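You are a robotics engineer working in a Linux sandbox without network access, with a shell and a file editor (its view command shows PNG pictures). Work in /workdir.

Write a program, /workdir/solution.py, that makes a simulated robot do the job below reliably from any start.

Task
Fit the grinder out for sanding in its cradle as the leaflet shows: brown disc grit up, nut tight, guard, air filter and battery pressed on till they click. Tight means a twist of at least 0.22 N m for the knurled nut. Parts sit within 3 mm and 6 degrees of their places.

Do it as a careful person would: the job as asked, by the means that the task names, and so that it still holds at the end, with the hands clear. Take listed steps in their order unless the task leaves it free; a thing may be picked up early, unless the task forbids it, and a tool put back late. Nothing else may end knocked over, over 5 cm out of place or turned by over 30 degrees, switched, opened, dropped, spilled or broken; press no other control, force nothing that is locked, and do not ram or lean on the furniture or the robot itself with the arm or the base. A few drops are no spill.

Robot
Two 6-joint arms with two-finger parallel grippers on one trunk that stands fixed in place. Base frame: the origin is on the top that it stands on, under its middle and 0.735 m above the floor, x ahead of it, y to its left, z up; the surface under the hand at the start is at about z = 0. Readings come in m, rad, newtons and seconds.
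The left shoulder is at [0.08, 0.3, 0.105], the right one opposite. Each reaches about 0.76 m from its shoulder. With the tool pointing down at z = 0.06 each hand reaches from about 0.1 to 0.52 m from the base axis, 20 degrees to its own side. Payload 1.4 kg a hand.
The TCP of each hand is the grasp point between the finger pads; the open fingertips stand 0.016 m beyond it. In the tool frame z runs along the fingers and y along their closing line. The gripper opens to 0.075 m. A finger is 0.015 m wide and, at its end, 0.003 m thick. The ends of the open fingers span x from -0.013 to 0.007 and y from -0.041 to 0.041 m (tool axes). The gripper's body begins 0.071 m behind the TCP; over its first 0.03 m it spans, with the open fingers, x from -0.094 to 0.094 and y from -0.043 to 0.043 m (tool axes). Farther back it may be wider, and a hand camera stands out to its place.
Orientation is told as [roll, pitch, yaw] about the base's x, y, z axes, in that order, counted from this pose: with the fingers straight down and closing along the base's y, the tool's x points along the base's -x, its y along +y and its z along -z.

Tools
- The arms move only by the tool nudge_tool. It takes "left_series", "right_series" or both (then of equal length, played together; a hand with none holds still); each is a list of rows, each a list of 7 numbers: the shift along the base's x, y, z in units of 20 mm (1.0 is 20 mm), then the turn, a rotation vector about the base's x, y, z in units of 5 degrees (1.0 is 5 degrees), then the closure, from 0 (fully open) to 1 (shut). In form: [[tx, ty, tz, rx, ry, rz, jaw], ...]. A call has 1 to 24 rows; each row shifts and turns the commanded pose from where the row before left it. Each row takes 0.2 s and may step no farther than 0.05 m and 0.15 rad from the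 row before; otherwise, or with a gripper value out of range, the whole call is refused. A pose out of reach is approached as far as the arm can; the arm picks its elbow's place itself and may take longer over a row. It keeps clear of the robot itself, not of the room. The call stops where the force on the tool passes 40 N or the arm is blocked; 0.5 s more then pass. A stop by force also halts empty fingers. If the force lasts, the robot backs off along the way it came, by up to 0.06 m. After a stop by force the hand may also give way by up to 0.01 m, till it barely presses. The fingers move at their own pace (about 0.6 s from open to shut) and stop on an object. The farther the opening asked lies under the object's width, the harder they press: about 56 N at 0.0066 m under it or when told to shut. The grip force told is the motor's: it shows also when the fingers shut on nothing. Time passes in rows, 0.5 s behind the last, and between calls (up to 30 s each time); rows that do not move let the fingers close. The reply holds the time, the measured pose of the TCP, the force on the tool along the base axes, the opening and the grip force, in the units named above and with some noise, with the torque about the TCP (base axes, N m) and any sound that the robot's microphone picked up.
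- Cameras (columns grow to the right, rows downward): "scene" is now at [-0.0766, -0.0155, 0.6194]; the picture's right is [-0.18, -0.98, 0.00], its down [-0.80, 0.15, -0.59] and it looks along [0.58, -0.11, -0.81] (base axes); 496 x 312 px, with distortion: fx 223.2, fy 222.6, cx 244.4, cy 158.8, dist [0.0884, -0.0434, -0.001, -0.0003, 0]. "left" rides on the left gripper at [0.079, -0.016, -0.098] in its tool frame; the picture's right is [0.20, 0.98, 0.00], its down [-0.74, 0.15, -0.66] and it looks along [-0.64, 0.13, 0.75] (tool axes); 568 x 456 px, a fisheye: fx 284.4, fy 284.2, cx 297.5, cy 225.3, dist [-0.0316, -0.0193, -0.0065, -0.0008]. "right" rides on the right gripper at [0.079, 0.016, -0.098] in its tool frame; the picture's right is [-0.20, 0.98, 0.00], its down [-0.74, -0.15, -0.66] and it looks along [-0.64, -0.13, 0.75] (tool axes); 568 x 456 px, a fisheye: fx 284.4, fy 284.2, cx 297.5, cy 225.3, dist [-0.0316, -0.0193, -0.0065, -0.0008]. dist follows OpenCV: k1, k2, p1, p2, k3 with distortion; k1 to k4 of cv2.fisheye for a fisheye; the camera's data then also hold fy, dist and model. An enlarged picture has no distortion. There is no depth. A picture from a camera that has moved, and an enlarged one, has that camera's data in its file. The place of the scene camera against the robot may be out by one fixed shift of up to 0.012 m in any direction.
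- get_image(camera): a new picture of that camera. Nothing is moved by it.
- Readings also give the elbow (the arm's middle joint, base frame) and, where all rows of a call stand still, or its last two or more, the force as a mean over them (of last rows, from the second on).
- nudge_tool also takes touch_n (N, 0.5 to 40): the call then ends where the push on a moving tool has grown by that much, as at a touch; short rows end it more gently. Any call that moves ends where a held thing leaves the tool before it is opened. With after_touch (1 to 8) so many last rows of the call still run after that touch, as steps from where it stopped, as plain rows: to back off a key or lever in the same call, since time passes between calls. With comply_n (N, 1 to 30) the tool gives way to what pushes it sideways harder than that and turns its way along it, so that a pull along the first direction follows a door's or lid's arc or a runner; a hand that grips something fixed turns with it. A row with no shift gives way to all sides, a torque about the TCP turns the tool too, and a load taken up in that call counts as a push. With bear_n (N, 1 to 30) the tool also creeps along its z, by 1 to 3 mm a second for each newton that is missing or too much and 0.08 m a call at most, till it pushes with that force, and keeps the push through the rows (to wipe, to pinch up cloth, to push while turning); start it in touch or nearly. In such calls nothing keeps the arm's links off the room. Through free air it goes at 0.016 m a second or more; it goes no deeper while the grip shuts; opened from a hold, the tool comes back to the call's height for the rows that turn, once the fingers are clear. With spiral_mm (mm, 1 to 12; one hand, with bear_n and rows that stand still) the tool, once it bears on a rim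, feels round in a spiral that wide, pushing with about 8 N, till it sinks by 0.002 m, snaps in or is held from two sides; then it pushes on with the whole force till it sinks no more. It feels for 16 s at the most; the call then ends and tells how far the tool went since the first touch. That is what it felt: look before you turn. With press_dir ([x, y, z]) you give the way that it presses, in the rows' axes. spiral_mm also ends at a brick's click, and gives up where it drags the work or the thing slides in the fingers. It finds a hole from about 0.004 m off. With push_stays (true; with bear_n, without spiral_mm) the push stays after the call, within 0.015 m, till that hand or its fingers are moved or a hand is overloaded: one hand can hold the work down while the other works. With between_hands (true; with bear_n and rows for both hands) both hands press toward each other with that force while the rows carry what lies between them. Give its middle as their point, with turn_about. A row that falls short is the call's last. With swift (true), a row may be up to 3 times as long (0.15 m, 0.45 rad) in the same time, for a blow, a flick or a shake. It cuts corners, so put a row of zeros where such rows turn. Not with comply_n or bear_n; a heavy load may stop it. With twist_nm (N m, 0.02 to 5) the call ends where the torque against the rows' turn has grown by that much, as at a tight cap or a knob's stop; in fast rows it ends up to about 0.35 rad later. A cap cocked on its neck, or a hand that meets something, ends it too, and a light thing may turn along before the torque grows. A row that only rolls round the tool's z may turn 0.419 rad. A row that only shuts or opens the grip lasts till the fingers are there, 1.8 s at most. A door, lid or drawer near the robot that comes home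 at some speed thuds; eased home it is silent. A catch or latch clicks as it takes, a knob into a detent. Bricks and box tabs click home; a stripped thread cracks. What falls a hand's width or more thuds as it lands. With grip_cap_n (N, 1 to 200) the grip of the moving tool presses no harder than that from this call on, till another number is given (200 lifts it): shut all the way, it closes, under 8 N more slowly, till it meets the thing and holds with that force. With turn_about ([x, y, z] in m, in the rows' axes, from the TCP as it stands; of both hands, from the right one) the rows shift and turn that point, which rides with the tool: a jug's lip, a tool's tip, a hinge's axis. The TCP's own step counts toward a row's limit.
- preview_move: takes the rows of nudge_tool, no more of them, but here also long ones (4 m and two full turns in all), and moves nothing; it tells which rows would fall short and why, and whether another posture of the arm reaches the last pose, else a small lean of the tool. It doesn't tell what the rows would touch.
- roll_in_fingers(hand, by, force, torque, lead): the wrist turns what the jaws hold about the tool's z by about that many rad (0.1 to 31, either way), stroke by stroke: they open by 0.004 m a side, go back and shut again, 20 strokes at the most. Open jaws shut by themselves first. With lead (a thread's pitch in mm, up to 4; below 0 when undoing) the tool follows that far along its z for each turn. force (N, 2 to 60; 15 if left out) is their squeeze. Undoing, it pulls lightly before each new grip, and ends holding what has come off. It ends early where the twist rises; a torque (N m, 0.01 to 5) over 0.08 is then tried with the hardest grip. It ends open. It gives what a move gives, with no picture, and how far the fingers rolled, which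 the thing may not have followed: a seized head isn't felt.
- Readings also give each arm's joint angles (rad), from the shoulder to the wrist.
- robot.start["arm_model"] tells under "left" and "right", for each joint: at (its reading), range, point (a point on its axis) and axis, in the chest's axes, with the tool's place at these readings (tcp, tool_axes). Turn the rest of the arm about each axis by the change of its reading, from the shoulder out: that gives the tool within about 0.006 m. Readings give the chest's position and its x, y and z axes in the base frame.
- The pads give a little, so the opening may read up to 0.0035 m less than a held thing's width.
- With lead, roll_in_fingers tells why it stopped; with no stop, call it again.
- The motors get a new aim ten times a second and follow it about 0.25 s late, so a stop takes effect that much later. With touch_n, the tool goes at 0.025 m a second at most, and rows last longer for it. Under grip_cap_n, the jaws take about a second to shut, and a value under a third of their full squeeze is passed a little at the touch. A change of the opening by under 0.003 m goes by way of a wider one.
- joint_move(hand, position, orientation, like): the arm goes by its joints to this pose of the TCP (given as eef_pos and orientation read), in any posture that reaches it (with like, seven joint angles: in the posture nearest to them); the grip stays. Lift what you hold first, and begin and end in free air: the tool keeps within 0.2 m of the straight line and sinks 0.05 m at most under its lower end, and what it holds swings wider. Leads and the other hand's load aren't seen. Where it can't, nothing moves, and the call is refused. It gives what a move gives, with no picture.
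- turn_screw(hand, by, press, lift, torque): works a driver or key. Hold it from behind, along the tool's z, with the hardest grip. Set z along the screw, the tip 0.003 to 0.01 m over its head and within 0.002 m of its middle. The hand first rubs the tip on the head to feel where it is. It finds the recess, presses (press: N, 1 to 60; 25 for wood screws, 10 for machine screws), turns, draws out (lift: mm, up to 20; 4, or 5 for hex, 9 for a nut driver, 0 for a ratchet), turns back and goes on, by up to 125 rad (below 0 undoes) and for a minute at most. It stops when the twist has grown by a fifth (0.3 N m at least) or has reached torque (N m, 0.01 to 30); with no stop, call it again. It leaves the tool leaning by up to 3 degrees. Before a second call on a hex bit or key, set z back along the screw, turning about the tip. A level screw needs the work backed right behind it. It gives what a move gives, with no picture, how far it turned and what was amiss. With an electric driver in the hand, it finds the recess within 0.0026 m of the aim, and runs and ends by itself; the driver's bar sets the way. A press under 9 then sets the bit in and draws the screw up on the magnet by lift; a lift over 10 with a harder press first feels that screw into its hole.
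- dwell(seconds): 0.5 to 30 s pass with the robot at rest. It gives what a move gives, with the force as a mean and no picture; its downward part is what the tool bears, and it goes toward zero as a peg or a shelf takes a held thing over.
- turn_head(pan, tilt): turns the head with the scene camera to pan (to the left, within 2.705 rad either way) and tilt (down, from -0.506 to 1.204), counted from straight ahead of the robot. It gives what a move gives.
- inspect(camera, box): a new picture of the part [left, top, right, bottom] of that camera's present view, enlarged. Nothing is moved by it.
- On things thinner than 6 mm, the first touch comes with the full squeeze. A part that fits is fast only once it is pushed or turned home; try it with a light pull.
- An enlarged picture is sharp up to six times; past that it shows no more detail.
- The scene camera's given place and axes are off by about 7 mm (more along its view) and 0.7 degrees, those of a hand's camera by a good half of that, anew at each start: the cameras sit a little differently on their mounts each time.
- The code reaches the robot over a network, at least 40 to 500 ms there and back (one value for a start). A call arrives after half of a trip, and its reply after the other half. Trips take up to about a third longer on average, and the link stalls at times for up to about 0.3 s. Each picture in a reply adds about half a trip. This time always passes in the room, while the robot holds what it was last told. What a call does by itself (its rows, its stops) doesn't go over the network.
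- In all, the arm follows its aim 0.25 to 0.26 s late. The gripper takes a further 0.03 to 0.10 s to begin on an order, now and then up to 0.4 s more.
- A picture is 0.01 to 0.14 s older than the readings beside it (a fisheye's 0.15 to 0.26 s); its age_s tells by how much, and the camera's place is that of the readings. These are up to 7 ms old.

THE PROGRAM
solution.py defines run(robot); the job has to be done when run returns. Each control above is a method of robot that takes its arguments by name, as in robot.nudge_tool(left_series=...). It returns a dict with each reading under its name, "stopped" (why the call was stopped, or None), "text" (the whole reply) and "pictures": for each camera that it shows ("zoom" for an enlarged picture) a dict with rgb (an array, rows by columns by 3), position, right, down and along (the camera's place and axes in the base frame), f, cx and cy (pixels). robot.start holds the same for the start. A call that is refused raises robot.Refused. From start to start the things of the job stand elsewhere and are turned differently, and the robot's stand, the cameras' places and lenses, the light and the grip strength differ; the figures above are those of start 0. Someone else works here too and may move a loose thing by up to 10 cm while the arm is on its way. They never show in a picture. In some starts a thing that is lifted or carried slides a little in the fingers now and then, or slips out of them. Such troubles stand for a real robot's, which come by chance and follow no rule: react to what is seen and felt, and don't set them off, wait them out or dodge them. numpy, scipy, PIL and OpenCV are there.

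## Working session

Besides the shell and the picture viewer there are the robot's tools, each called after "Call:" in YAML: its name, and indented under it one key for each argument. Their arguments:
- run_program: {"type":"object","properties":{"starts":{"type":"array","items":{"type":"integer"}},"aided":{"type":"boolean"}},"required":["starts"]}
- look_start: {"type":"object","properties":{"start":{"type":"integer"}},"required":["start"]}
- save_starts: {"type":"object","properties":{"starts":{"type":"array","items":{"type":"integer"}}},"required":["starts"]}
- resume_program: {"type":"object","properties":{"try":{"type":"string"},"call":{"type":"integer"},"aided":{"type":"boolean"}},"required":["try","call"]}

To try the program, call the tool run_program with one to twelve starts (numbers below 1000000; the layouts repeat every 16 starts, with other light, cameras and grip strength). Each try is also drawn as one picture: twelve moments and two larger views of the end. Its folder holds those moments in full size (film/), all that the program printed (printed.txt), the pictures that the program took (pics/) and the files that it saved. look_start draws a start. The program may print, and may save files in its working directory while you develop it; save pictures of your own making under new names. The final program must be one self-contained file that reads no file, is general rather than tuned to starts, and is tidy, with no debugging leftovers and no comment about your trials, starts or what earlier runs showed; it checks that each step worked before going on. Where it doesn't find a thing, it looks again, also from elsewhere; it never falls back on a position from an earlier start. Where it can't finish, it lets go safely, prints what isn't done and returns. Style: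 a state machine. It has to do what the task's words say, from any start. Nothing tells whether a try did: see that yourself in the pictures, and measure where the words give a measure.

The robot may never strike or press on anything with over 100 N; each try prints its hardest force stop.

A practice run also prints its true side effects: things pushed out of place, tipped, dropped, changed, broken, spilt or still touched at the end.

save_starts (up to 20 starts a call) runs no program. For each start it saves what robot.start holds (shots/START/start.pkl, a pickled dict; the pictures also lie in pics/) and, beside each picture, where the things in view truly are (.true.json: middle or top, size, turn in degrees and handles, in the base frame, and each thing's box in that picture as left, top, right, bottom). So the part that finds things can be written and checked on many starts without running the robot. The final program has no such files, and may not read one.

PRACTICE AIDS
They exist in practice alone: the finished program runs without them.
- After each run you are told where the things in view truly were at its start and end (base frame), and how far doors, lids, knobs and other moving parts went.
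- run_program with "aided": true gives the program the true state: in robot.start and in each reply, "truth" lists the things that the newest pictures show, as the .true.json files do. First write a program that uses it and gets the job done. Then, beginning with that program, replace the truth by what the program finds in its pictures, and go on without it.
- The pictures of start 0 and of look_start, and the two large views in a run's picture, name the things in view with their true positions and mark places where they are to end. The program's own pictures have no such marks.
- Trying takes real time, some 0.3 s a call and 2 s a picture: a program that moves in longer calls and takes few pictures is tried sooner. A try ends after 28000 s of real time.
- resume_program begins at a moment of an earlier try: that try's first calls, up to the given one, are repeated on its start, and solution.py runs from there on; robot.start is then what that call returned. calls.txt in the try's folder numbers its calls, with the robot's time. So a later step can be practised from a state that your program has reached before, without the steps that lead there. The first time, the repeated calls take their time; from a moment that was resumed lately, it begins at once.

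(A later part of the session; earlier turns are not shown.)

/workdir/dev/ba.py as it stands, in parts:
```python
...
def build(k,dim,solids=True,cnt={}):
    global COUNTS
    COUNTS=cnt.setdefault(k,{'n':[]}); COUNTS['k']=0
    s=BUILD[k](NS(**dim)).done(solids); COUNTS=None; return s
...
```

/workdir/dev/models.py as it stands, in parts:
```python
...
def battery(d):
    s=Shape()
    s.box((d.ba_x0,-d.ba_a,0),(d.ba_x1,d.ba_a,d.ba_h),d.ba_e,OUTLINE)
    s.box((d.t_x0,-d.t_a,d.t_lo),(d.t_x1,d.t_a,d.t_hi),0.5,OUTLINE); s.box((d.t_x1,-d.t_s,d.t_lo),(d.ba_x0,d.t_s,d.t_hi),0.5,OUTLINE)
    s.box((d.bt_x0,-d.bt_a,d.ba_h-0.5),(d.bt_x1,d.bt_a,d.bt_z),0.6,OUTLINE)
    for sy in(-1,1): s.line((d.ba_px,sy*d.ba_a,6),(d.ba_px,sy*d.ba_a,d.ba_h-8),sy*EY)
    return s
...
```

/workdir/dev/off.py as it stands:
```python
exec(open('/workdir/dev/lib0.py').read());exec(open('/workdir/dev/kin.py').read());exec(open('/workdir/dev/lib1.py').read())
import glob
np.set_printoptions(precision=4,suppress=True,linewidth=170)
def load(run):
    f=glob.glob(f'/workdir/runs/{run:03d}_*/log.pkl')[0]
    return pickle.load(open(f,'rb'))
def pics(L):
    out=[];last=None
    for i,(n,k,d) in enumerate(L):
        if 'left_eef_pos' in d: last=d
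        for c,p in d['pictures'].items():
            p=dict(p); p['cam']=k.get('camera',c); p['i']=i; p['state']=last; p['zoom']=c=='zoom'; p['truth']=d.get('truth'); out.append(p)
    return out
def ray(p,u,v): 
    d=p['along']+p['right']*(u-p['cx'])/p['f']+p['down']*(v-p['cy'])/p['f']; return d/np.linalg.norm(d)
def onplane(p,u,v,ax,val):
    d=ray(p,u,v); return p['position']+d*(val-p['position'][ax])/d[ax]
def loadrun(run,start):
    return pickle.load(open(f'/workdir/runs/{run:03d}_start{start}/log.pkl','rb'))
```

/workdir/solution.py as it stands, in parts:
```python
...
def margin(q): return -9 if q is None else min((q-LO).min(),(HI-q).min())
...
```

View /tmp/a.png

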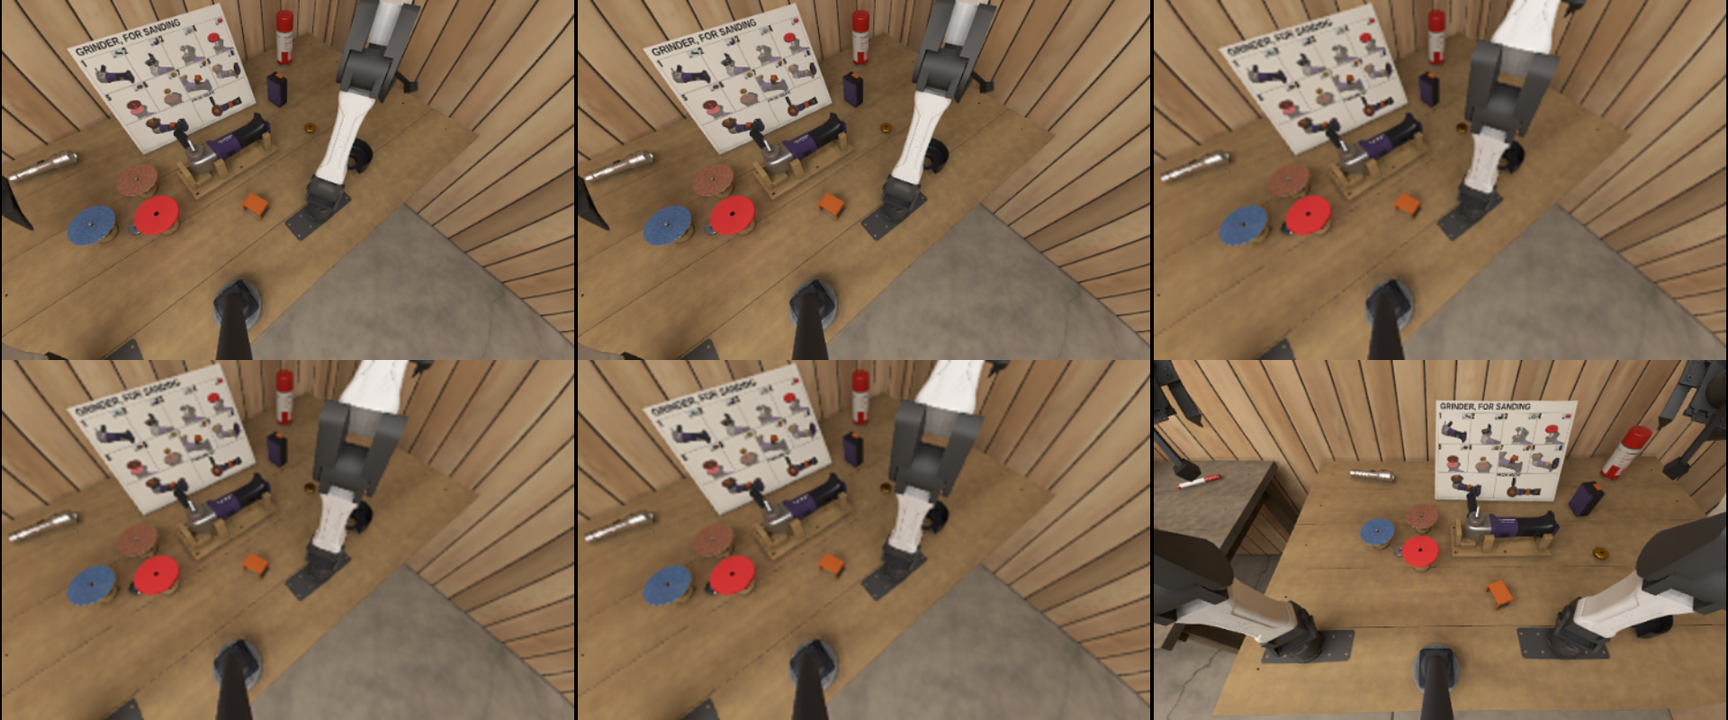

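```bash
mkdir -p /workdir/src && cd /workdir
cat > src/00_geometry.py <<'E'
"""Fits a cordless grinder out for sanding: guard, flange, pad, disc, nut, air filter, battery.

Edge models of the parts are laid on the camera pictures; a Kalman filter turns these fits into the poses of
the parts and the errors of arms and cameras. A state machine (class Job) fetches and fits one part after another.
"""
from dataclasses import dataclass
from functools import lru_cache
from itertools import product

import cv2
import numpy as np
from scipy.spatial import ConvexHull
from scipy.spatial.transform import Rotation

# ---------------------------------------------------------------------------------------------------------------------
# Geometry. A pose is a 4 x 4 matrix, a twist a shift followed by a rotation vector.
# ---------------------------------------------------------------------------------------------------------------------

MM = 0.001
DEG = np.pi / 180
EX, EY, EZ = np.eye(3)
norm = np.linalg.norm


def unit(v):
    v = np.asarray(v, float)
    return v / (norm(v, axis=-1, keepdims=True) + 1e-12)


def wrap(angle):
    return (angle + np.pi) % (2 * np.pi) - np.pi


def shift(x=0.0, y=0.0, z=0.0):
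    T = np.eye(4)
    T[:3, 3] = x, y, z
    return T


def turn(axis, angle):
    """The turn about the x, y or z axis (0, 1, 2); an array of angles gives an array of poses."""
    i, j = (axis + 1) % 3, (axis + 2) % 3
    T = np.zeros(np.shape(angle) + (4, 4))
    T[..., 3, 3] = T[..., axis, axis] = 1
    T[..., i, i] = T[..., j, j] = np.cos(angle)
    T[..., j, i] = np.sin(angle)
    T[..., i, j] = -np.sin(angle)
    return T


def pose(position, rotation):
    T = shift(*position)
    T[:3, :3] = rotation
    return T


def inverse(T):
    return pose(-T[:3, :3].T @ T[:3, 3], T[:3, :3].T)


def carry(T, X):
    """The points X as moved by the pose, or by each of the poses, T."""
    return X @ np.swapaxes(T[..., :3, :3], -1, -2) + T[..., None, :3, 3]


def from_twist(x):
    return pose(x[:3], Rotation.from_rotvec(x[3:]).as_matrix())


def to_twist(T):
    return np.r_[T[:3, 3], Rotation.from_matrix(T[:3, :3]).as_rotvec()]


def adjoint(T):
    R = T[:3, :3]
    return np.block([[R, np.cross(T[:3, 3], R.T).T], [np.zeros((3, 3)), R]])


def between(A, B, share):
    """The pose that lies this share of the straight way from A to B."""
    return A @ from_twist(share * to_twist(inverse(A) @ B))


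def yaw_of(T):
    return np.arctan2(T[1, 0], T[0, 0])


def lean_of(T):
    return np.arccos(np.clip(T[2, 2], -1, 1))


def circle(count, first=0.0, last=360.0):
    """Level unit vectors, evenly spread between two angles in degrees."""
    a = (first + (np.arange(count) + 0.5) / count * (last - first)) * DEG
    return np.stack([np.cos(a), np.sin(a), 0 * a], 1)


E
cat > src/10_kinematics.py <<'E'
# ---------------------------------------------------------------------------------------------------------------------
# The arms' kinematics
# ---------------------------------------------------------------------------------------------------------------------

SIDES = {"left": 1.0, "right": -1.0}
JOINT_LOW = np.array([-2.58309, -1.53589, 0.03491, -1.53589, 0.03491, -2.05949])
JOINT_HIGH = np.array([3.01942, 2.05949, 3.05433, 1.53589, 3.10669, 2.05949])
SHOULDER, UPPER_ARM, FOREARM, WRIST = 0.02, 0.264, (0.245, 0.06), 0.074
ROLL_TO_TOOL = shift(0.1663, 0, -0.044) @ turn(1, np.pi / 2)
FINGERS_DOWN = np.diag([-1.0, 1.0, -1.0, 1.0])
FULL_GAP = 0.075


def base_of(side):
    return np.array([0.06, 0.3 * SIDES[side], 0.105])


def link_frames(side, q):
    """The frames of the six links and of the tool, for one set of joint angles or an array of sets."""
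    s, q = SIDES[side], np.moveaxis(np.asarray(q), -1, 0)
    steps = (shift(*base_of(side)) @ turn(2, -s * q[0]), shift(x=SHOULDER) @ turn(1, q[1]),
             shift(z=UPPER_ARM) @ turn(1, q[2] - np.pi / 2), shift(x=FOREARM[0], z=FOREARM[1]) @ turn(1, q[3]),
             shift(x=WRIST) @ turn(2, s * (q[4] - np.pi / 2)), turn(0, -s * q[5]), ROLL_TO_TOOL)
    frames = [steps[0]]
    for step in steps[1:]:
        frames.append(frames[-1] @ step)
    return frames


def tool_pose(side, q):
    return link_frames(side, q)[-1]


def joint_twists(side, q):
    """Each joint's twist about the base frame's origin, as columns."""
    s = SIDES[side]
    columns = []
    for frame, axis in zip(link_frames(side, q), (-s * EZ, EY, EY, EY, s * EZ, -s * EX)):
        axis = frame[:3, :3] @ axis
        columns.append(np.r_[np.cross(frame[:3, 3], axis), axis])
    return np.array(columns).T


def joint_angles(side, T):
    """The joint angles for one tool pose or an array of them, elbow up; NaN where it is out of reach."""
    s, F = SIDES[side], T @ inverse(ROLL_TO_TOOL)
    w = F[..., :3, 3] - base_of(side)
    swing = np.arctan2(w[..., 1], w[..., 0])
    G = turn(2, -swing) @ F
    bend = np.arcsin(np.clip(G[..., 1, 0], -1, 1))
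    pitch = wrap(np.arctan2(-G[..., 2, 0], G[..., 0, 0]) - np.pi / 2) + np.pi / 2
    H = turn(2, -bend) @ turn(1, -pitch) @ G
    out = np.hypot(w[..., 0], w[..., 1]) - SHOULDER - WRIST * np.cos(pitch)
    up = w[..., 2] + WRIST * np.sin(pitch)
    forearm = np.hypot(*FOREARM)
    cosine = (out ** 2 + up ** 2 - UPPER_ARM ** 2 - forearm ** 2) / (2 * UPPER_ARM * forearm)
    elbow = np.arccos(np.where(np.abs(cosine) <= 1, cosine, np.nan))
    q2 = np.arctan2(out, up) - np.arctan2(forearm * np.sin(elbow), UPPER_ARM + forearm * np.cos(elbow))
    q3 = elbow + np.arctan2(FOREARM[1], FOREARM[0])
    return np.stack([-s * swing, q2, q3, pitch + np.pi / 2 - q2 - q3, s * bend + np.pi / 2,
                     -s * np.arctan2(H[..., 2, 1], H[..., 1, 1])], -1)


def joint_room(q):
    """How far the joints are from their limits and the arm from being stretched out; below zero if out of reach."""
    low = np.where(np.arange(6) == 2, 0.45, JOINT_LOW)
    return np.nan_to_num(np.minimum(q - low, JOINT_HIGH - q).min(-1), nan=-1.0)


def pointing(heading, tilt, roll=0.0):
    """The tool's turn with its fingers tilted from straight down toward a heading."""
    return turn(2, heading) @ turn(1, -tilt) @ FINGERS_DOWN @ turn(2, roll)


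def tool_reading(reply, side):
    turned = Rotation.from_euler("xyz", reply[side + "_orientation"]).as_matrix()
    return pose(reply[side + "_eef_pos"], turned) @ FINGERS_DOWN


E
cat > src/20_shapes.py <<'E'
# ---------------------------------------------------------------------------------------------------------------------
# Shapes: edges for the cameras, convex solids for occlusion and clearance. The builders' measures are in mm.
# ---------------------------------------------------------------------------------------------------------------------

CREASE, OUTLINE, MARK, ROUND = range(4)


class Shape:
    """An edge sample holds its place, its direction, the normals of the two faces at it, a radius and a kind."""

    def __init__(self, step=3.0):
        self.step, self.samples, self.solids, self.patches = step, [], [], []

    def _edge(self, P, direction, first, second, radius, kind):
        if second is None:
            second, kind = first, MARK
        columns = (P * MM, unit(direction), unit(first), unit(second), [radius * MM], [kind])
        self.samples.append(np.hstack([np.broadcast_to(c, (len(P), np.shape(c)[-1])) for c in columns]))

    def line(self, A, B, first, second=None, radius=0.0, kind=CREASE):
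        A, B = np.array(A, float), np.array(B, float)
        count = max(2, round(norm(B - A) / self.step))
        self._edge(A + (np.arange(count)[:, None] + 0.5) / count * (B - A), B - A, first, second, radius, kind)

    def arc(self, R, z, first, second=None, radius=0.0, kind=CREASE, span=(0, 360), at=(0, 0, 0), axes=np.eye(3)):
        """An arc about the third axis; its faces' normals are given as (outward, along the axis)."""
        count = round(max(R / self.step, 3) * (span[1] - span[0]) * DEG)
        out, up = circle(count, *span) @ axes, axes[2]
        normals = [n and n[0] * out + n[1] * up for n in (first, second)]
        self._edge(at + R * out + z * up, np.cross(up, out), *normals, radius, kind)

    def rod(self, A, B, R, side=(0, 0, 0)):
        """The two outlines of a cylinder, or the one toward the given side."""
        self.line(A, B, side, side, R, ROUND)
        self.line(B, A, side, side, R, ROUND)

    def solid(self, points):
        self.solids.append(np.array(points, float) * MM)

    def drum(self, *levels, at=(0, 0, 0)):
        """A round solid through the given (radius, height) pairs."""
        self.solid(np.vstack([at + R * circle(16 if R > 10 else 8) + z * EZ for R, z in levels]))

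    def block(self, low, high):
        self.solid(list(product(*zip(low, high))))

    def box(self, corner, opposite, radius=0.0, kind=CREASE, skip=()):
        """A block and its edges, but for those of the faces in skip, given as (axis, 0 or 1)."""
        low, high = np.minimum(corner, opposite) * 1.0, np.maximum(corner, opposite) * 1.0
        ends, axes = np.array([low + radius, high - radius]), np.eye(3)
        for k, a, b in product(range(3), (0, 1), (0, 1)):
            i, j = (k + 1) % 3, (k + 2) % 3
            if (i, a) not in skip and (j, b) not in skip:
                A, B = ends.copy()
                A[i] = B[i] = ends[a, i]
                A[j] = B[j] = ends[b, j]
                self.line(A, B, axes[i] * (2 * a - 1), axes[j] * (2 * b - 1), radius, kind)
        self.block(low + 0.3 * radius, high - 0.3 * radius)

    def patch(self, colour, points):
        """Points at which a picture of the thing shows this colour."""
        self.patches.append((colour, np.array(points, float) * MM))

    def finish(self):
        A = np.vstack(self.samples or [np.zeros((0, 14))])
        self.P, self.direction, self.first, self.second = np.split(A[:, :12], 4, axis=1)
        self.radius, self.kind = A[:, 12:13], A[:, 13]
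        faces = [np.unique(ConvexHull(points).equations.round(6), axis=0) for points in self.solids]
        self.planes, self.starts = np.vstack(faces), np.cumsum([0] + [len(f) for f in faces[:-1]])
        corners = np.vstack(self.solids)
        self.low, self.high = corners.min(0), corners.max(0)
        self.middle, self.reach = (self.low + self.high) / 2, norm(self.high - self.low) / 2
        points = np.vstack([corners, self.P])
        self.skin = points[np.unique((points / 0.008).round(), axis=0, return_index=True)[1]]
        return self

    def contour(self, eye):
        """The edges as seen from the eye: points, outward normals, whether they face it, whether they are outline."""
        sight = unit(self.P - eye)
        a, b = (self.first * sight).sum(1), (self.second * sight).sum(1)
        mean, normal = unit(self.first + self.second), unit(np.cross(self.direction, sight))
        rounded, outward = self.kind == ROUND, (normal * mean).sum(1) >= 0
        outline = rounded | (a * b < 0)
        grazed = unit(normal - sight * self.radius / norm(self.P - eye, axis=1, keepdims=True))
        normal = np.where(rounded[:, None], grazed, np.where(outward[:, None], normal, -normal))
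        facing = np.where(rounded, outward, outline | ((np.maximum(a, b) < -0.12) & (self.kind != OUTLINE)))
        facing &= np.abs((self.direction * sight).sum(1)) < 0.97
        return self.P + self.radius * np.where(outline[:, None], normal, mean), normal, facing, outline

    def hides(self, eye, X, slack=0.002):
        """Which of the points X lie behind this thing as seen from the eye."""
        length, sight = norm(X - eye, axis=1), unit(X - eye)
        hidden = norm(np.cross(sight, self.middle - eye), axis=1) < self.reach
        rate = sight[hidden] @ self.planes[:, :3].T
        rate[np.abs(rate) < 1e-9] = 1e-9
        way = -(self.planes[:, :3] @ eye + self.planes[:, 3]) / rate
        enter = np.maximum.reduceat(np.where(rate < 0, way, -9), self.starts, 1)
        leave = np.minimum.reduceat(np.where(rate > 0, way, 9), self.starts, 1)
        hidden[hidden] = ((enter < leave) & (leave > 0) & (enter < length[hidden, None] - slack)).any(1)
        return hidden

    def distance(self, X, matters):
        """A lower bound of the points' distances from the thing; it is close where they are under matters."""
        distance = np.maximum(self.low - X, X - self.high).max(-1)
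        near = distance < matters
        heights = X[near] @ self.planes[:, :3].T + self.planes[:, 3]
        distance[near] = np.maximum(distance[near], np.maximum.reduceat(heights, self.starts, 1).min(1))
        return distance


def lattice(*values):
    return list(product(*values))


def grinder_shape():
    """Origin under the spindle on the table, x toward the battery, y along the side handle."""
    s = Shape()
    s.rod((0, 0, 125), (0, 0, 161.5), 4.6)
    s.arc(4.4, 163.7, (0, 1))
    s.drum((4.7, 121), (4.7, 164))
    s.arc(8.8, 121.7, (0, 1))
    s.arc(20.1, 119.8, (0, 1), (1, 0), 1.9)
    s.rod((0, 0, 100), (0, 0, 119), 22)
    s.arc(22, 98.6, (0, 1), (1, 0))
    s.drum((22, 98), (22, 121.5))
    head, motor, grip = (33.1, 33.0, 104.9, 16.3), (28.3, 46.8, 102.0, 22.7), (24.4, 49.6, 98.7, 16.0)

    def section(x, half, low, high, r):
        return [(x, side * (half - r + r * np.cos(a)), z + up * r * np.sin(a))
                for side in (-1, 1) for z, up in ((low + r, -1), (high - r, 1)) for a in np.arange(4) * np.pi / 6]

    for x, (half, low, high, r) in ((40.2, head), (115.4, motor)):
        s.line((x, r - half, high), (x, half - r, high), EZ)
        for side, span in ((1, (0, 90)), (-1, (90, 180))):
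            s.line((x, side * half, low + r), (x, side * half, high - r), side * EY)
            s.arc(r, 0, (1, 0), span=span, at=(x, side * (half - r), high - r), axes=np.array([EY, EZ, EX]))
    for (x0, x1, (half, low, high, r)), side in product(((20, 50, head), (75, 115, motor), (132, 180, grip)), (-1, 1)):
        for z, up in ((low + r, -1), (high - r, 1)):
            s.line((x0, side * (half - r), z), (x1, side * (half - r), z), side * EY, up * EZ, r, OUTLINE)
    s.solid(section(-31, 12, 45, 85, 8) + section(-15, *head) + section(52, *head))
    s.solid(section(52, *head) + section(70, *motor))
    s.solid(section(70, *motor) + section(116, *motor))
    s.solid(section(115, *grip) + section(190, *grip))
    s.solid(section(188, *grip) + section(206, 27, 30, 109, 6))
    s.box((205.6, -28.8, 28.3), (215.1, 28.8, 111.4), 1.4)
    for side in (-1, 1):
        s.box((215.1, side * 20.4, 33.3), (223.5, side * 29, 103.5), 0.5)
        s.box((220.4, side * 14.6, 33.3), (223.5, side * 20.4, 103.5), 0.5, skip=[(1, int(side > 0))])
        for x in (136.8 + 5.5 * slot + edge for slot in range(6) for edge in (0, 2.6)):
            s.line((x, side * 24.2, 60), (x, side * 24.2, 84), side * EY)
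    s.box((70.4, -32.9, 67.9), (94.7, -22, 80.7), 1.5)
    s.rod((2, 70, 73.6), (2, 120, 73.6), 14.4)
    s.solid([(2 + 15 * x, y, 73.6 + 15 * z) for x, z, _ in circle(8) for y in (30, 135)])
    s.patch("purple", lattice(range(48, 112, 8), (-14, 0, 14), (88, 96)))
    s.patch("dark", lattice(range(125, 200, 10), (-10, 10), (70, 90)) + lattice([2], range(60, 130, 8), [74]))
    s.patch("grey", lattice((-12, 0, 12, 24), (-14, 0, 14), (80, 98)))
    return s.finish()


def cradle_shape():
    """In the frame of a grinder that lies in its place."""
    s, foot = Shape(4.0), [(2, 0)]
    s.box((-59.4, -60, 0), (235.5, 60, 13.3), 0.3)
    s.box((-47.4, -29.1, 13.3), (-32.3, 29.1, 79.3), 0.3, skip=foot)
    s.box((-33.2, -33.9, 13.3), (11.8, 33.9, 38.3), 0.3, skip=foot)
    for side in (-1, 1):
        s.box((30.8, side * 34.8, 13.3), (56.2, side * 49.6, 83.9), 0.3, skip=foot)
        s.box((196.9, side * 30.5, 13.3), (218.3, side * 45.5, 78.9), 0.3, skip=foot)
        for x in (-47.4, 100.8):
            s.arc(3.6, 15.1, (0, 1), at=(x, side * 48.1, 0))
    return s.finish()


def guard_shape():
    """Origin in the middle of the ring's underside, x toward the shield."""
    s, half = Shape(), (-90, 90)
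    s.arc(23, 14.7, (0, 1), (-1, 0), kind=OUTLINE)
    s.arc(23, 0, (0, -1), (-1, 0), kind=OUTLINE)
    s.arc(27.7, 14.7, (0, 1), (1, 0), kind=OUTLINE, span=(90, 270))
    s.arc(27.7, 0, (0, -1), (1, 0))
    s.rod((0, 0, 1), (0, 0, 13.7), 27.7)
    for R, z, first, second in ((58, 53.4, (0, 1), (1, 0)), (56, 53.4, (0, 1), (-1, 0)),
                                (58, 17.4, (1, -1), (1, 0)), (54.2, 13.6, (0, -1), (1, -1))):
        s.arc(R, z, first, second, kind=OUTLINE, span=half)
    s.rod((0, 0, 17.4), (0, 0, 52.4), 58, EX)
    for side in (-1, 1):
        s.line((0, side * 58, 17.4), (0, side * 58, 53.4), side * EY, -EX, kind=OUTLINE)
        s.line((0, side * 56, 17.4), (0, side * 56, 53.4), -side * EY, -EX, kind=OUTLINE)
        s.line((0, side * 27.7, 14.7), (0, side * 53, 14.7), EZ, -EX, kind=OUTLINE)
        s.line((0, side * 27.7, 13.6), (0, side * 53, 13.6), -EZ, -EX, kind=OUTLINE)
    for radii, heights, first, last, count in (((23.3, 27.7), (0, 14.7), 0, 360, 12), ((27, 55), (13.4, 14.9), *half, 6),
                                               ((56.3, 58), (16, 53.4), *half, 12)):
        angles = np.linspace(first, last, count + 1) * DEG
        for pair in zip(angles, angles[1:]):
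            s.solid([(r * np.cos(a), r * np.sin(a), z) for r, a, z in product(radii, pair, heights)])
    s.box((-35.9, -7.9, 0.8), (-27.3, 7.9, 14.4), 1.0, OUTLINE)
    s.patch("dark", np.vstack([R * circle(12, -80, 80) + z * EZ for R, z in ((57, 45), (57, 25), (40, 14))]))
    s.patch("orange", lattice((-33, -30), (-4, 0, 4), (7, 13)))
    return s.finish()


def flange_shape():
    s = Shape(2.0)
    s.arc(4.9, 7.6, (0, 1), (-1, 0))
    s.arc(18.7, 7.3, (0, 1), (1, 0), 0.3)
    s.arc(18.7, 0.3, (0, -1), (1, 0), 0.3)
    s.rod((0, 0, 0.3), (0, 0, 7.3), 19)
    s.drum((19, 0), (19, 7.6))
    s.patch("grey", np.vstack([R * circle(12) + 7.6 * EZ for R in (9, 15)]))
    return s.finish()


def nut_shape():
    s = Shape(2.0)
    s.arc(4.9, 13.5, (0, 1), (-1, 0))
    s.arc(18, 13.5, (0, 1), (1, 1))
    s.arc(19.3, 11.2, (1, 1), (1, 0), kind=OUTLINE)
    s.arc(19.3, 2.4, (1, -1), (1, 0), kind=OUTLINE)
    s.arc(18, 0, (0, -1), (1, -1))
    s.rod((0, 0, 2), (0, 0, 12), 19.6)
    s.drum((17.8, 0), (19.4, 2), (19.4, 11.5), (17.8, 13.5))
    s.patch("gold", np.vstack([R * circle(12) + z * EZ for R, z in ((9, 13.5), (15, 13.5), (16, 6))]))
    return s.finish()


def pad_shape():
    s = Shape()
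    s.arc(5, 18, (0, 1), (-1, 0))
    s.arc(49, 17.2, (0, 1), (1, 0), 0.8, OUTLINE)
    s.arc(49.8, 11.5, (0.2, -1), (1, 0))
    s.rod((0, 0, 11.5), (0, 0, 17), 49.8)
    s.arc(17, 0, (0, -1), (1, -0.3))
    s.arc(18.8, 4.7, (0.2, -1), (1, -0.3))
    s.drum((18.8, 4.7), (50, 11.5), (50, 18))
    s.drum((17, 0), (18.8, 4.7))
    s.patch("red", np.vstack([R * circle(16) + 17 * EZ for R in (20, 44)]))
    return s.finish()


def disc_shape(colour):
    s = Shape()
    s.arc(50.1, 0.7, (0, 1), (1, 0))
    s.arc(50.1, 0.3, (0, -1), (-1, 0), kind=OUTLINE)
    s.drum((50, 0), (50, 1))
    s.patch(colour, np.vstack([R * circle(16) + EZ for R in (20, 44)]))
    return s.finish()


def stand_shape():
    s = Shape()
    s.rod((0, 0, 12), (0, 0, 58), 14.8)
    s.arc(25.1, 6.6, (0, 1), (1, 0), 1.0)
    s.arc(26.1, 0, (0, -1), (1, 0))
    for levels in (((26.1, 0), (26.1, 7.6)), ((15, 0), (15, 60)), ((4, 60), (4, 66))):
        s.drum(*levels)
    return s.finish()


def filter_shape():
    """Origin between its feet, x along the body that it straddles."""
    s = Shape()
    s.box((-20.9, -28.4, 40.4), (20.9, 28.4, 44.1), 1.3, OUTLINE)
    for side in (-1, 1):
        s.box((-20.9, side * 24.6, 0), (20.9, side * 28.4, 40.4), 1.3, OUTLINE, skip=[(2, 1)])
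    s.patch("orange", lattice((-17, -6, 6, 17), (-25, -12, 0, 12, 25), [44]) + lattice((-18, 18), (-27, 27), (8, 25)))
    return s.finish()


def battery_shape():
    """Origin in its underside, x away from the tongue."""
    s = Shape()
    s.box((-16.6, -31.3, 0), (27.5, 31.3, 98.6), 4.8, OUTLINE)
    s.box((-25, -20.3, 5.4), (-21.1, 20.3, 74.6), 0.5, OUTLINE)
    s.box((-21.1, -14.1, 5.4), (-16.6, 14.1, 74.6), 0.5, OUTLINE)
    s.box((-12.7, -12.9, 98.1), (1.1, 12.9, 100.6), 0.6, OUTLINE)
    for side in (-1, 1):
        s.line((19.6, side * 31.3, 6), (19.6, side * 31.3, 90.6), side * EY)
    s.patch("dark", lattice((-11, 22), (-26, 26), (8, 35, 62, 90)) + lattice((8, 16), (-20, 0, 20), [98]))
    s.patch("orange", lattice((-9, -3), (-8, 0, 8), [100]))
    return s.finish()


@lru_cache(maxsize=64)
def hand_shape(side, gap):
    """In the tool frame, with the fingers this many mm apart."""
    s, outlines = Shape(2.5), ((5.2, 3.1, 16), (6.7, 7.2, -13), (8.5, 19.9, -47.5))
    back = ((-5.8, 0.6, 16), (-19.6, 0.6, 0), (-57.6, 2.3, -48))
    for sign in (-1, 1):
        def at(x, y, z):
            return np.array([x, sign * (gap / 2 + y), z])

        inward, front = -sign * EY, [at(*p) for p in outlines]
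        s.line(at(5.2, 0.6, 15), at(8.1, 0.6, -40), EX, inward, kind=OUTLINE)
        s.line(at(5.2, 0.6, 16), at(*back[0]), EZ, inward, kind=OUTLINE)
        s.line(at(5.2, 1.1, 16), at(5.2, 2.6, 16), EZ, EX, kind=OUTLINE)
        for k, (A, B) in enumerate(zip(front, front[1:])):
            s.line(A, B, EX, sign * np.cross(A - B, EX), kind=OUTLINE)
            s.line(at(*back[k]), at(*back[k + 1]), inward, EZ - 1.2 * EX, kind=OUTLINE)
        s.solid([at(x, y, z) for z, xs, thick in ((16, (-5.8, 5.2), 3.1), (0, (-19.6, 6), 5.4), (-13, (-30, 6.7), 7.2))
                 for x in xs for y in (0.4, thick)])
        s.solid([at(x, y, z) for z, xs, thick in ((-13, (-30, 6.7), 7.2), (-48, (-58, 8.5), 20), (-71, (-58, 9), 24))
                 for x in xs for y in (0.4, thick)])
    s.block((-94, -45, -101), (12, 45, -68))
    return s.finish()


def row_of_balls(A, B, radius, count):
    return [(*p, radius) for p in np.linspace(A, B, count)]


# Balls (x, y, z, radius) that cover the links, by the index of their frames.
LINK_BALLS = {link: np.array(balls) * MM for link, balls in {
    1: row_of_balls((0, 0, 0), (0, 0, 264), 50, 7),
    2: row_of_balls((0, 0, 10), (50, 0, 60), 48, 2) + row_of_balls((90, 0, 60), (215, 0, 60), 40, 5),
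    3: row_of_balls((0, -14, 0), (0, 14, 0), 36, 2) + row_of_balls((35, 0, 45), (74, 0, 65), 42, 2),
    4: row_of_balls((-15, 0, 0), (55, 0, 0), 34, 4),
}.items()}


@lru_cache(maxsize=64)
def hand_balls(side, gap):
    """Balls that cover the hand and its camera, in the tool frame; those farther from the tips carry more margin."""
    balls = []
    for sign, z in product((-1, 1), (16, 12, 8, 3, -2, -8, -14, -21, -29, -38, -48, -60)):
        front, back, thick = (np.interp(-z, (-16, 0, 13, 48, 71), values) for values in
                              ((5.2, 6, 6.7, 8.5, 9), (-5.8, -19.6, -30, -58, -58), (3.1, 5.4, 7.2, 20, 24)))
        across = np.linspace(back, front, 3 if z > 5 else 5)
        balls += [(x, sign * (gap / 2 + y), z, (16 - z) / 20) for x in across for y in (0, thick)]
    balls += [(x, y, -85, 19) for x in (-78, -52, -26, 0) for y in (-30, -10, 10, 30)]
    camera = (79, -16 * SIDES[side], -98)
    balls += row_of_balls((-10, 0, -118), camera, 13, 7) + [(*camera, 22)]
    return np.array(balls) * MM


def pillar_shape(radius, height):
    s = Shape()
    s.drum((radius, 0), (radius, height))
    return s.finish()


def arm_foot_shape():
    s = Shape()
    s.block((-50, -105, 0), (45, 105, 8))
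    s.drum((45, 0), (45, 70))
    return s.finish()


def leaflet_shape(width):
    """Origin in the middle of its foot, x toward its back."""
    s = Shape()
    s.solid([(x, y, z) for x, z in ((0, 0), (0, 15), (85, 275), (200, 275), (200, 0)) for y in (-width / 2, width / 2)])
    return s.finish()


E
cat > build.sh <<'E'
#!/bin/sh
# usage: build.sh [extra dev files appended]
cd /workdir; cat src/*.py "$@" > solution.py; python3 -m py_compile solution.py
E
chmod +x build.sh; python3 - <<'E'
import glob
exec(''.join(open(f).read() for f in sorted(glob.glob('/workdir/src/*.py'))))
import time
for f in (grinder_shape,cradle_shape,guard_shape,flange_shape,nut_shape,pad_shape,stand_shape,filter_shape,battery_shape,lambda:disc_shape('x'),lambda:hand_shape('left',75)):
    t=time.time(); s=f(); print(len(s.P),len(s.planes),len(s.skin),round(time.time()-t,3))
q=np.array([[0.3,0.4,1.2,0.8,1.0,0.5],[-.3,0.1,1.5,0.3,2.0,-1.5]])
for h in SIDES: print(joint_angles(h,tool_pose(h,q)), tool_pose(h,q[0])[:3,3])
g={};exec(open('/workdir/dev/off.py').read(),g); print(g['fk']('right',q[0]),tool_pose('right',q[0]),len(hand_balls('left',75)))
E
```

```text
1213 180 471 0.037
1032 42 458 0.017
577 186 141 0.023
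145 18 38 0.003
265 50 55 0.005
305 52 125 0.005
138 46 79 0.004
296 18 62 0.008
640 24 176 0.012
210 18 46 0.002
174 42 82 0.006
[[ 0.3  0.4  1.2  0.8  1.   0.5]
 [-0.3  0.1  1.5  0.3  2.  -1.5]] [0.48464968 0.05600698 0.22554749]
[[ 0.3  0.4  1.2  0.8  1.   0.5]
 [-0.3  0.1  1.5  0.3  2.  -1.5]] [ 0.48464968 -0.05600698  0.22554749]
(array([ 0.4846, -0.056 ,  0.2255]), array([[-0.9046, -0.1865,  0.3833],
       [ 0.1425,  0.7153,  0.6841],
       [-0.4018,  0.6735, -0.6205]])) [[-0.9046 -0.1865  0.3833  0.4846]
 [ 0.1425  0.7153  0.6841 -0.056 ]
 [-0.4018  0.6735 -0.6205  0.2255]
 [ 0.      0.      0.      1.    ]] 240
```

```bash
cd /workdir && python3 - <<'E'
import re
s=open('src/20_shapes.py').read()
s=s.replace("""    s.arc(50.1, 0.7, (0, 1), (1, 0))
    s.arc(50.1, 0.3, (0, -1), (-1, 0), kind=OUTLINE)
""","""    s.arc(49.6, 0.5, (0.01, 1), (0.01, -1), 0.5)
""")
open('src/20_shapes.py','w').write(s)
E
cat > dev/L.py <<'E'
import glob,pickle,time,json,os,sys
for _f in sorted(glob.glob('/workdir/src/*.py')): exec(compile(open(_f).read(),_f,'exec'))
np.set_printoptions(precision=4,suppress=True,linewidth=190)
def loadrun(run,start): return pickle.load(open(glob.glob(f'/workdir/runs/{run:03d}_start{start}*/log.pkl')[0],'rb'))
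def sheet(ims,cols,out='/tmp/a.png',scale=1):
    h=max(i.shape[0] for i in ims);w=max(i.shape[1] for i in ims);r=(len(ims)+cols-1)//cols
    M=np.zeros((h*r,w*cols,3),np.uint8)
    for k,i in enumerate(ims): M[k//cols*h:k//cols*h+i.shape[0],k%cols*w:k%cols*w+i.shape[1]]=i
    if scale!=1: M=cv2.resize(M,None,fx=scale,fy=scale,interpolation=cv2.INTER_AREA)
    cv2.imwrite(out,M[...,::-1])
E
cat > /tmp/f.py <<'E'
exec(open('/workdir/dev/L.py').read())
S=dict(grinder=grinder_shape(),cradle=cradle_shape(),stand=stand_shape(),disc=disc_shape('x'),pad=pad_shape(),guard=guard_shape(),foot=arm_foot_shape(),mast=pillar_shape(60,700),arm=pillar_shape(70,450),leaf=leaflet_shape(420))
def clear(side,T,gap,obs):
    q=joint_angles(side,T); room=joint_room(q); out=np.full(len(T),-1.); ok=room>0.06
    if not ok.any(): return out
    F=link_frames(side,q[ok]); B=dict(LINK_BALLS); B[6]=hand_balls(side,gap); del B[1]
    X=np.concatenate([carry(F[k],b[:,:3]) for k,b in B.items()],1); r=np.concatenate([b[:,3] for b in B.values()])
    d=X[...,2].copy()
    for sh,P in obs: d=np.minimum(d,S[sh].distance(carry(inverse(P),X),0.07))
    out[ok]=(d-r).min(1); return out
for yg in(-0.206,-0.106,-0.006,0.044,0.094):
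    G=shift(0.36,yg+0.096)@turn(2,-np.pi/2); sp=[(0.28,yg+.246),(0.42,yg+.246),(0.36,yg+.376)]
    base=[('grinder',G),('cradle',G),('guard',G@shift(z=.106)),('mast',np.eye(4)),('leaf',shift(0.54,yg+.05))]+[('stand',shift(*p)) for p in sp]+[('disc',shift(*sp[2],0.06))]+[('foot',shift(0.06,y)) for y in(-.3,.3)]
    for name,p,z,zs,extra in(('pad',sp[0],0.0735,0.1435,[('disc',shift(*sp[1],0.06))]),('brown',sp[1],0.0605,0.157,[])):
      for side in SIDES:
        obs=base+extra+[('arm',shift(0.06,-.3*SIDES[side]))]
        H=np.arange(-180,180,5)*DEG
        for pitch in(0,10,20):
          res=[]
          for roll in(90,-90):
            for beta in range(-30,121,15):
                c=np.array([0,0,0.013])+0.037*np.array([np.sin(beta*DEG),0,np.cos(beta*DEG)])
                def at(p,z,pitch): return shift(*p,z+0.015*np.sin(pitch*DEG))@pointing(H,(90-pitch)*DEG,roll*DEG)@shift(*-c)
                a=clear(side,at(p,z,pitch),22,obs); b=np.minimum(clear(side,at((0.36,yg+.096),zs,0),14,obs+([('pad',G@shift(z=.13))] if name=='brownx' else [])),clear(side,at((0.36,yg+.096),zs+.045,0),14,obs))
                if min(a.max(),b.max())>0.002: res.append((min(a.max(),b.max()),roll,beta,round(a.max()*1000),round(H[a.argmax()]/DEG),(a>0.002).sum(),round(b.max()*1000),round(H[b.argmax()]/DEG)))
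          res.sort(reverse=True)
          print(yg,name,side,pitch,len(res),[tuple(int(v) for v in r[1:]) for r in res[:4]])
          if res and res[0][0]>0.008: break
E
time python3 /tmp/f.py
```

```text
-0.206 pad left 0 1 [(90, 120, 4, 5, 2, 4, -105)]
-0.206 pad left 10 12 [(90, 30, 16, -35, 1, 11, -75), (90, 0, 15, -30, 1, 11, -45), (-90, -30, 18, -15, 1, 11, -60), (90, -30, 17, -25, 1, 11, -30)]
-0.206 pad right 0 0 []
-0.206 pad right 10 9 [(-90, 45, 18, 60, 6, 11, -5), (-90, 30, 18, 60, 4, 11, -5), (-90, 15, 20, 50, 4, 11, -10), (-90, 60, 17, 55, 6, 10, 10)]
-0.206 brown left 0 0 []
-0.206 brown left 10 10 [(-90, 15, 16, -100, 2, 22, -85), (-90, 30, 16, -100, 3, 22, -75), (-90, 0, 15, -100, 2, 22, -65), (-90, 90, 15, -105, 7, 17, 0)]
-0.206 brown right 0 0 []
-0.206 brown right 10 0 []
-0.206 brown right 20 4 [(-90, 105, 5, 15, 2, 14, -5), (-90, 120, 3, 20, 1, 10, -15), (-90, 15, 3, -15, 3, 11, -10), (-90, 0, 4, -20, 3, 3, -10)]
-0.106 pad left 0 0 []
-0.106 pad left 10 15 [(-90, -30, 13, -65, 2, 11, -60), (90, 45, 11, -15, 2, 11, -65), (90, 60, 16, 20, 3, 10, -90), (90, -30, 10, -5, 1, 11, -30)]
-0.106 pad right 0 1 [(-90, 120, 10, 60, 2, 4, 0)]
-0.106 pad right 10 8 [(-90, 45, 14, 60, 4, 11, 0), (-90, 30, 18, 60, 5, 11, -5), (-90, 60, 15, 70, 4, 10, 0), (-90, 75, 16, 65, 5, 9, -10)]
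-0.106 brown left 0 0 []
-0.106 brown left 10 6 [(-90, 45, 15, -90, 2, 22, -5), (-90, 60, 13, -90, 3, 20, -60), (-90, 105, 13, -95, 5, 14, -25), (-90, 75, 12, -90, 3, 20, 0)]
-0.106 brown right 0 0 []
-0.106 brown right 10 0 []
-0.106 brown right 20 2 [(-90, 105, 5, 15, 2, 14, -5), (-90, 120, 3, 20, 1, 10, -15)]
-0.006 pad left 0 0 []
-0.006 pad left 10 21 [(90, 30, 19, 25, 8, 11, -80), (-90, -15, 20, -50, 9, 11, -50), (90, 45, 18, 25, 8, 11, -85), (-90, -30, 18, -45, 7, 11, -60)]
-0.006 pad right 0 8 [(-90, 45, 12, 70, 3, 11, 0), (-90, 60, 14, 70, 3, 10, 0), (-90, 30, 11, 65, 3, 10, 0), (-90, 75, 14, 75, 3, 9, -5)]
-0.006 brown left 0 0 []
-0.006 brown left 10 3 [(-90, 105, 12, -80, 2, 14, -25), (-90, 120, 10, -80, 3, 10, 0), (-90, 90, 5, -75, 1, 17, 5)]
-0.006 brown right 0 0 []
-0.006 brown right 10 0 []
-0.006 brown right 20 2 [(-90, 105, 5, 20, 1, 14, -5), (-90, 120, 3, 20, 1, 10, -10)]
0.044 pad left 0 0 []
0.044 pad left 10 16 [(90, 30, 18, 40, 5, 11, -75), (-90, -15, 20, -30, 9, 11, -55), (-90, -30, 18, -25, 8, 11, -60), (-90, 15, 20, -15, 10, 11, -45)]
0.044 pad right 0 7 [(-90, 60, 12, 75, 2, 10, 0), (-90, 75, 14, 75, 3, 9, 5), (-90, 45, 9, 70, 2, 9, -5), (-90, 90, 12, 75, 3, 8, -5)]
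0.044 brown left 0 0 []
0.044 brown left 10 1 [(-90, 120, 4, -70, 1, 10, -25)]
0.044 brown left 20 9 [(-90, 120, 10, -75, 4, 10, -25), (-90, 105, 9, -75, 3, 14, -25), (-90, 90, 4, -75, 1, 15, -35), (-90, 0, 4, -15, 3, 22, -65)]
0.044 brown right 0 0 []
0.044 brown right 10 0 []
0.044 brown right 20 0 []
0.094 pad left 0 0 []
0.094 pad left 10 10 [(-90, -15, 20, -30, 7, 11, -50), (-90, 0, 21, -25, 9, 11, -45), (-90, -30, 18, -25, 7, 11, -60), (-90, 15, 20, -15, 8, 11, -45)]
0.094 pad right 0 4 [(-90, 60, 6, 75, 1, 4, 20), (-90, 120, 3, 75, 1, 4, 5), (-90, 75, 3, 80, 1, 7, 15), (-90, 90, 2, 80, 1, 8, 15)]
0.094 pad right 10 5 [(-90, 90, 7, 80, 1, 8, 15), (-90, 105, 4, 80, 1, 7, 5), (-90, 120, 4, 75, 1, 4, 5), (-90, 60, 5, 75, 1, 4, 20)]
0.094 pad right 20 4 [(-90, 90, 6, 80, 1, 8, 15), (-90, 105, 4, 80, 1, 7, 5), (-90, 120, 4, 75, 2, 4, 5), (-90, 75, 4, 80, 1, 7, 15)]
0.094 brown left 0 0 []
0.094 brown left 10 0 []
0.094 brown left 20 5 [(-90, 105, 5, 15, 2, 14, -25), (-90, 0, 4, -25, 3, 22, -55), (-90, 120, 3, -70, 2, 10, -35), (-90, 15, 3, -10, 4, 22, -50)]
0.094 brown right 0 0 []
0.094 brown right 10 0 []
0.094 brown right 20 0 []
real	1m7.938s
user	2m13.173s
sys	0m1.209s
```

```bash
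cd /workdir && cat > /tmp/g.py <<'E'
exec(open('/workdir/dev/L.py').read())
g={};exec(open('/workdir/dev/off.py').read(),g)
ims=[]
for run,idx in((6,(27,101,108)),(5,None)):
    P=[p for p in g['pics'](g['load'](run)) if p['cam']=='scene' and p['zoom']]
    P=[p for p in P if p['i'] in idx or p['i']+1 in idx or p['i']-1 in idx] if idx else P[-3:]
    for p in P:
        im=np.clip((p['rgb']/255.)**0.6*255,0,255).astype(np.uint8); M=np.zeros(im.shape[:2],np.uint8)
        for h in SIDES:
            F=link_frames(h,joint_angles(h,tool_reading(p['state'],h))); B=dict(LINK_BALLS); B[6]=hand_balls(h,round(p['state'][h+'_finger_gap']*1000))
            for k,b in B.items():
                X=carry(F[k],b[:,:3]); u=g['project'](p,X); z=(X-p['position'])@p['along']
                for a,r,zz in zip(u,b[:,3],z):
                    if zz>0.05: cv2.circle(im,tuple(a.astype(int)),int(r/zz*p['f'])+1,[(0,0,0),(255,0,0),(255,128,0),(0,255,0),(0,255,255),0,(255,0,255)][k],1)
        ims.append(im)
sheet(ims,3,scale=1.25)
E
python3 /tmp/g.py
```

```text
(no output)
```

View /tmp/a.png

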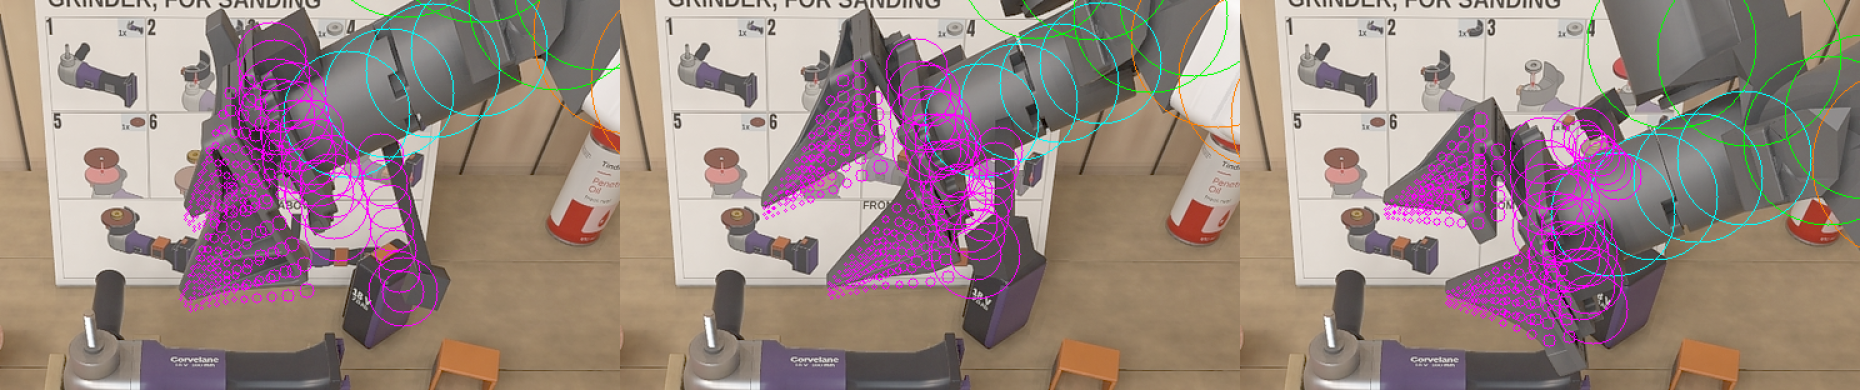

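```bash
cd /workdir && sed -i 's/(-5.8, -19.6, -30, -58, -58), (3.1, 5.4, 7.2, 20, 24)/(-5.8, -19.6, -30, -60, -84), (3.1, 5.4, 7.2, 20, 23)/; s/-38, -48, -60))/-38, -48, -58, -68))/; s/(-71, (-58, 9), 24)/(-71, (-80, 9), 23)/' src/20_shapes.py && sed -i "s/P=\[p for p in P if p\['i'\] in idx.*/P=[p for p in P if p['i']>15] if idx else P[-3:-2]/; s/sheet(ims,3,scale=1.25)/sheet(ims,2,scale=1.8)/" /tmp/g.py && python3 /tmp/g.py
```

```text
(no output)
```

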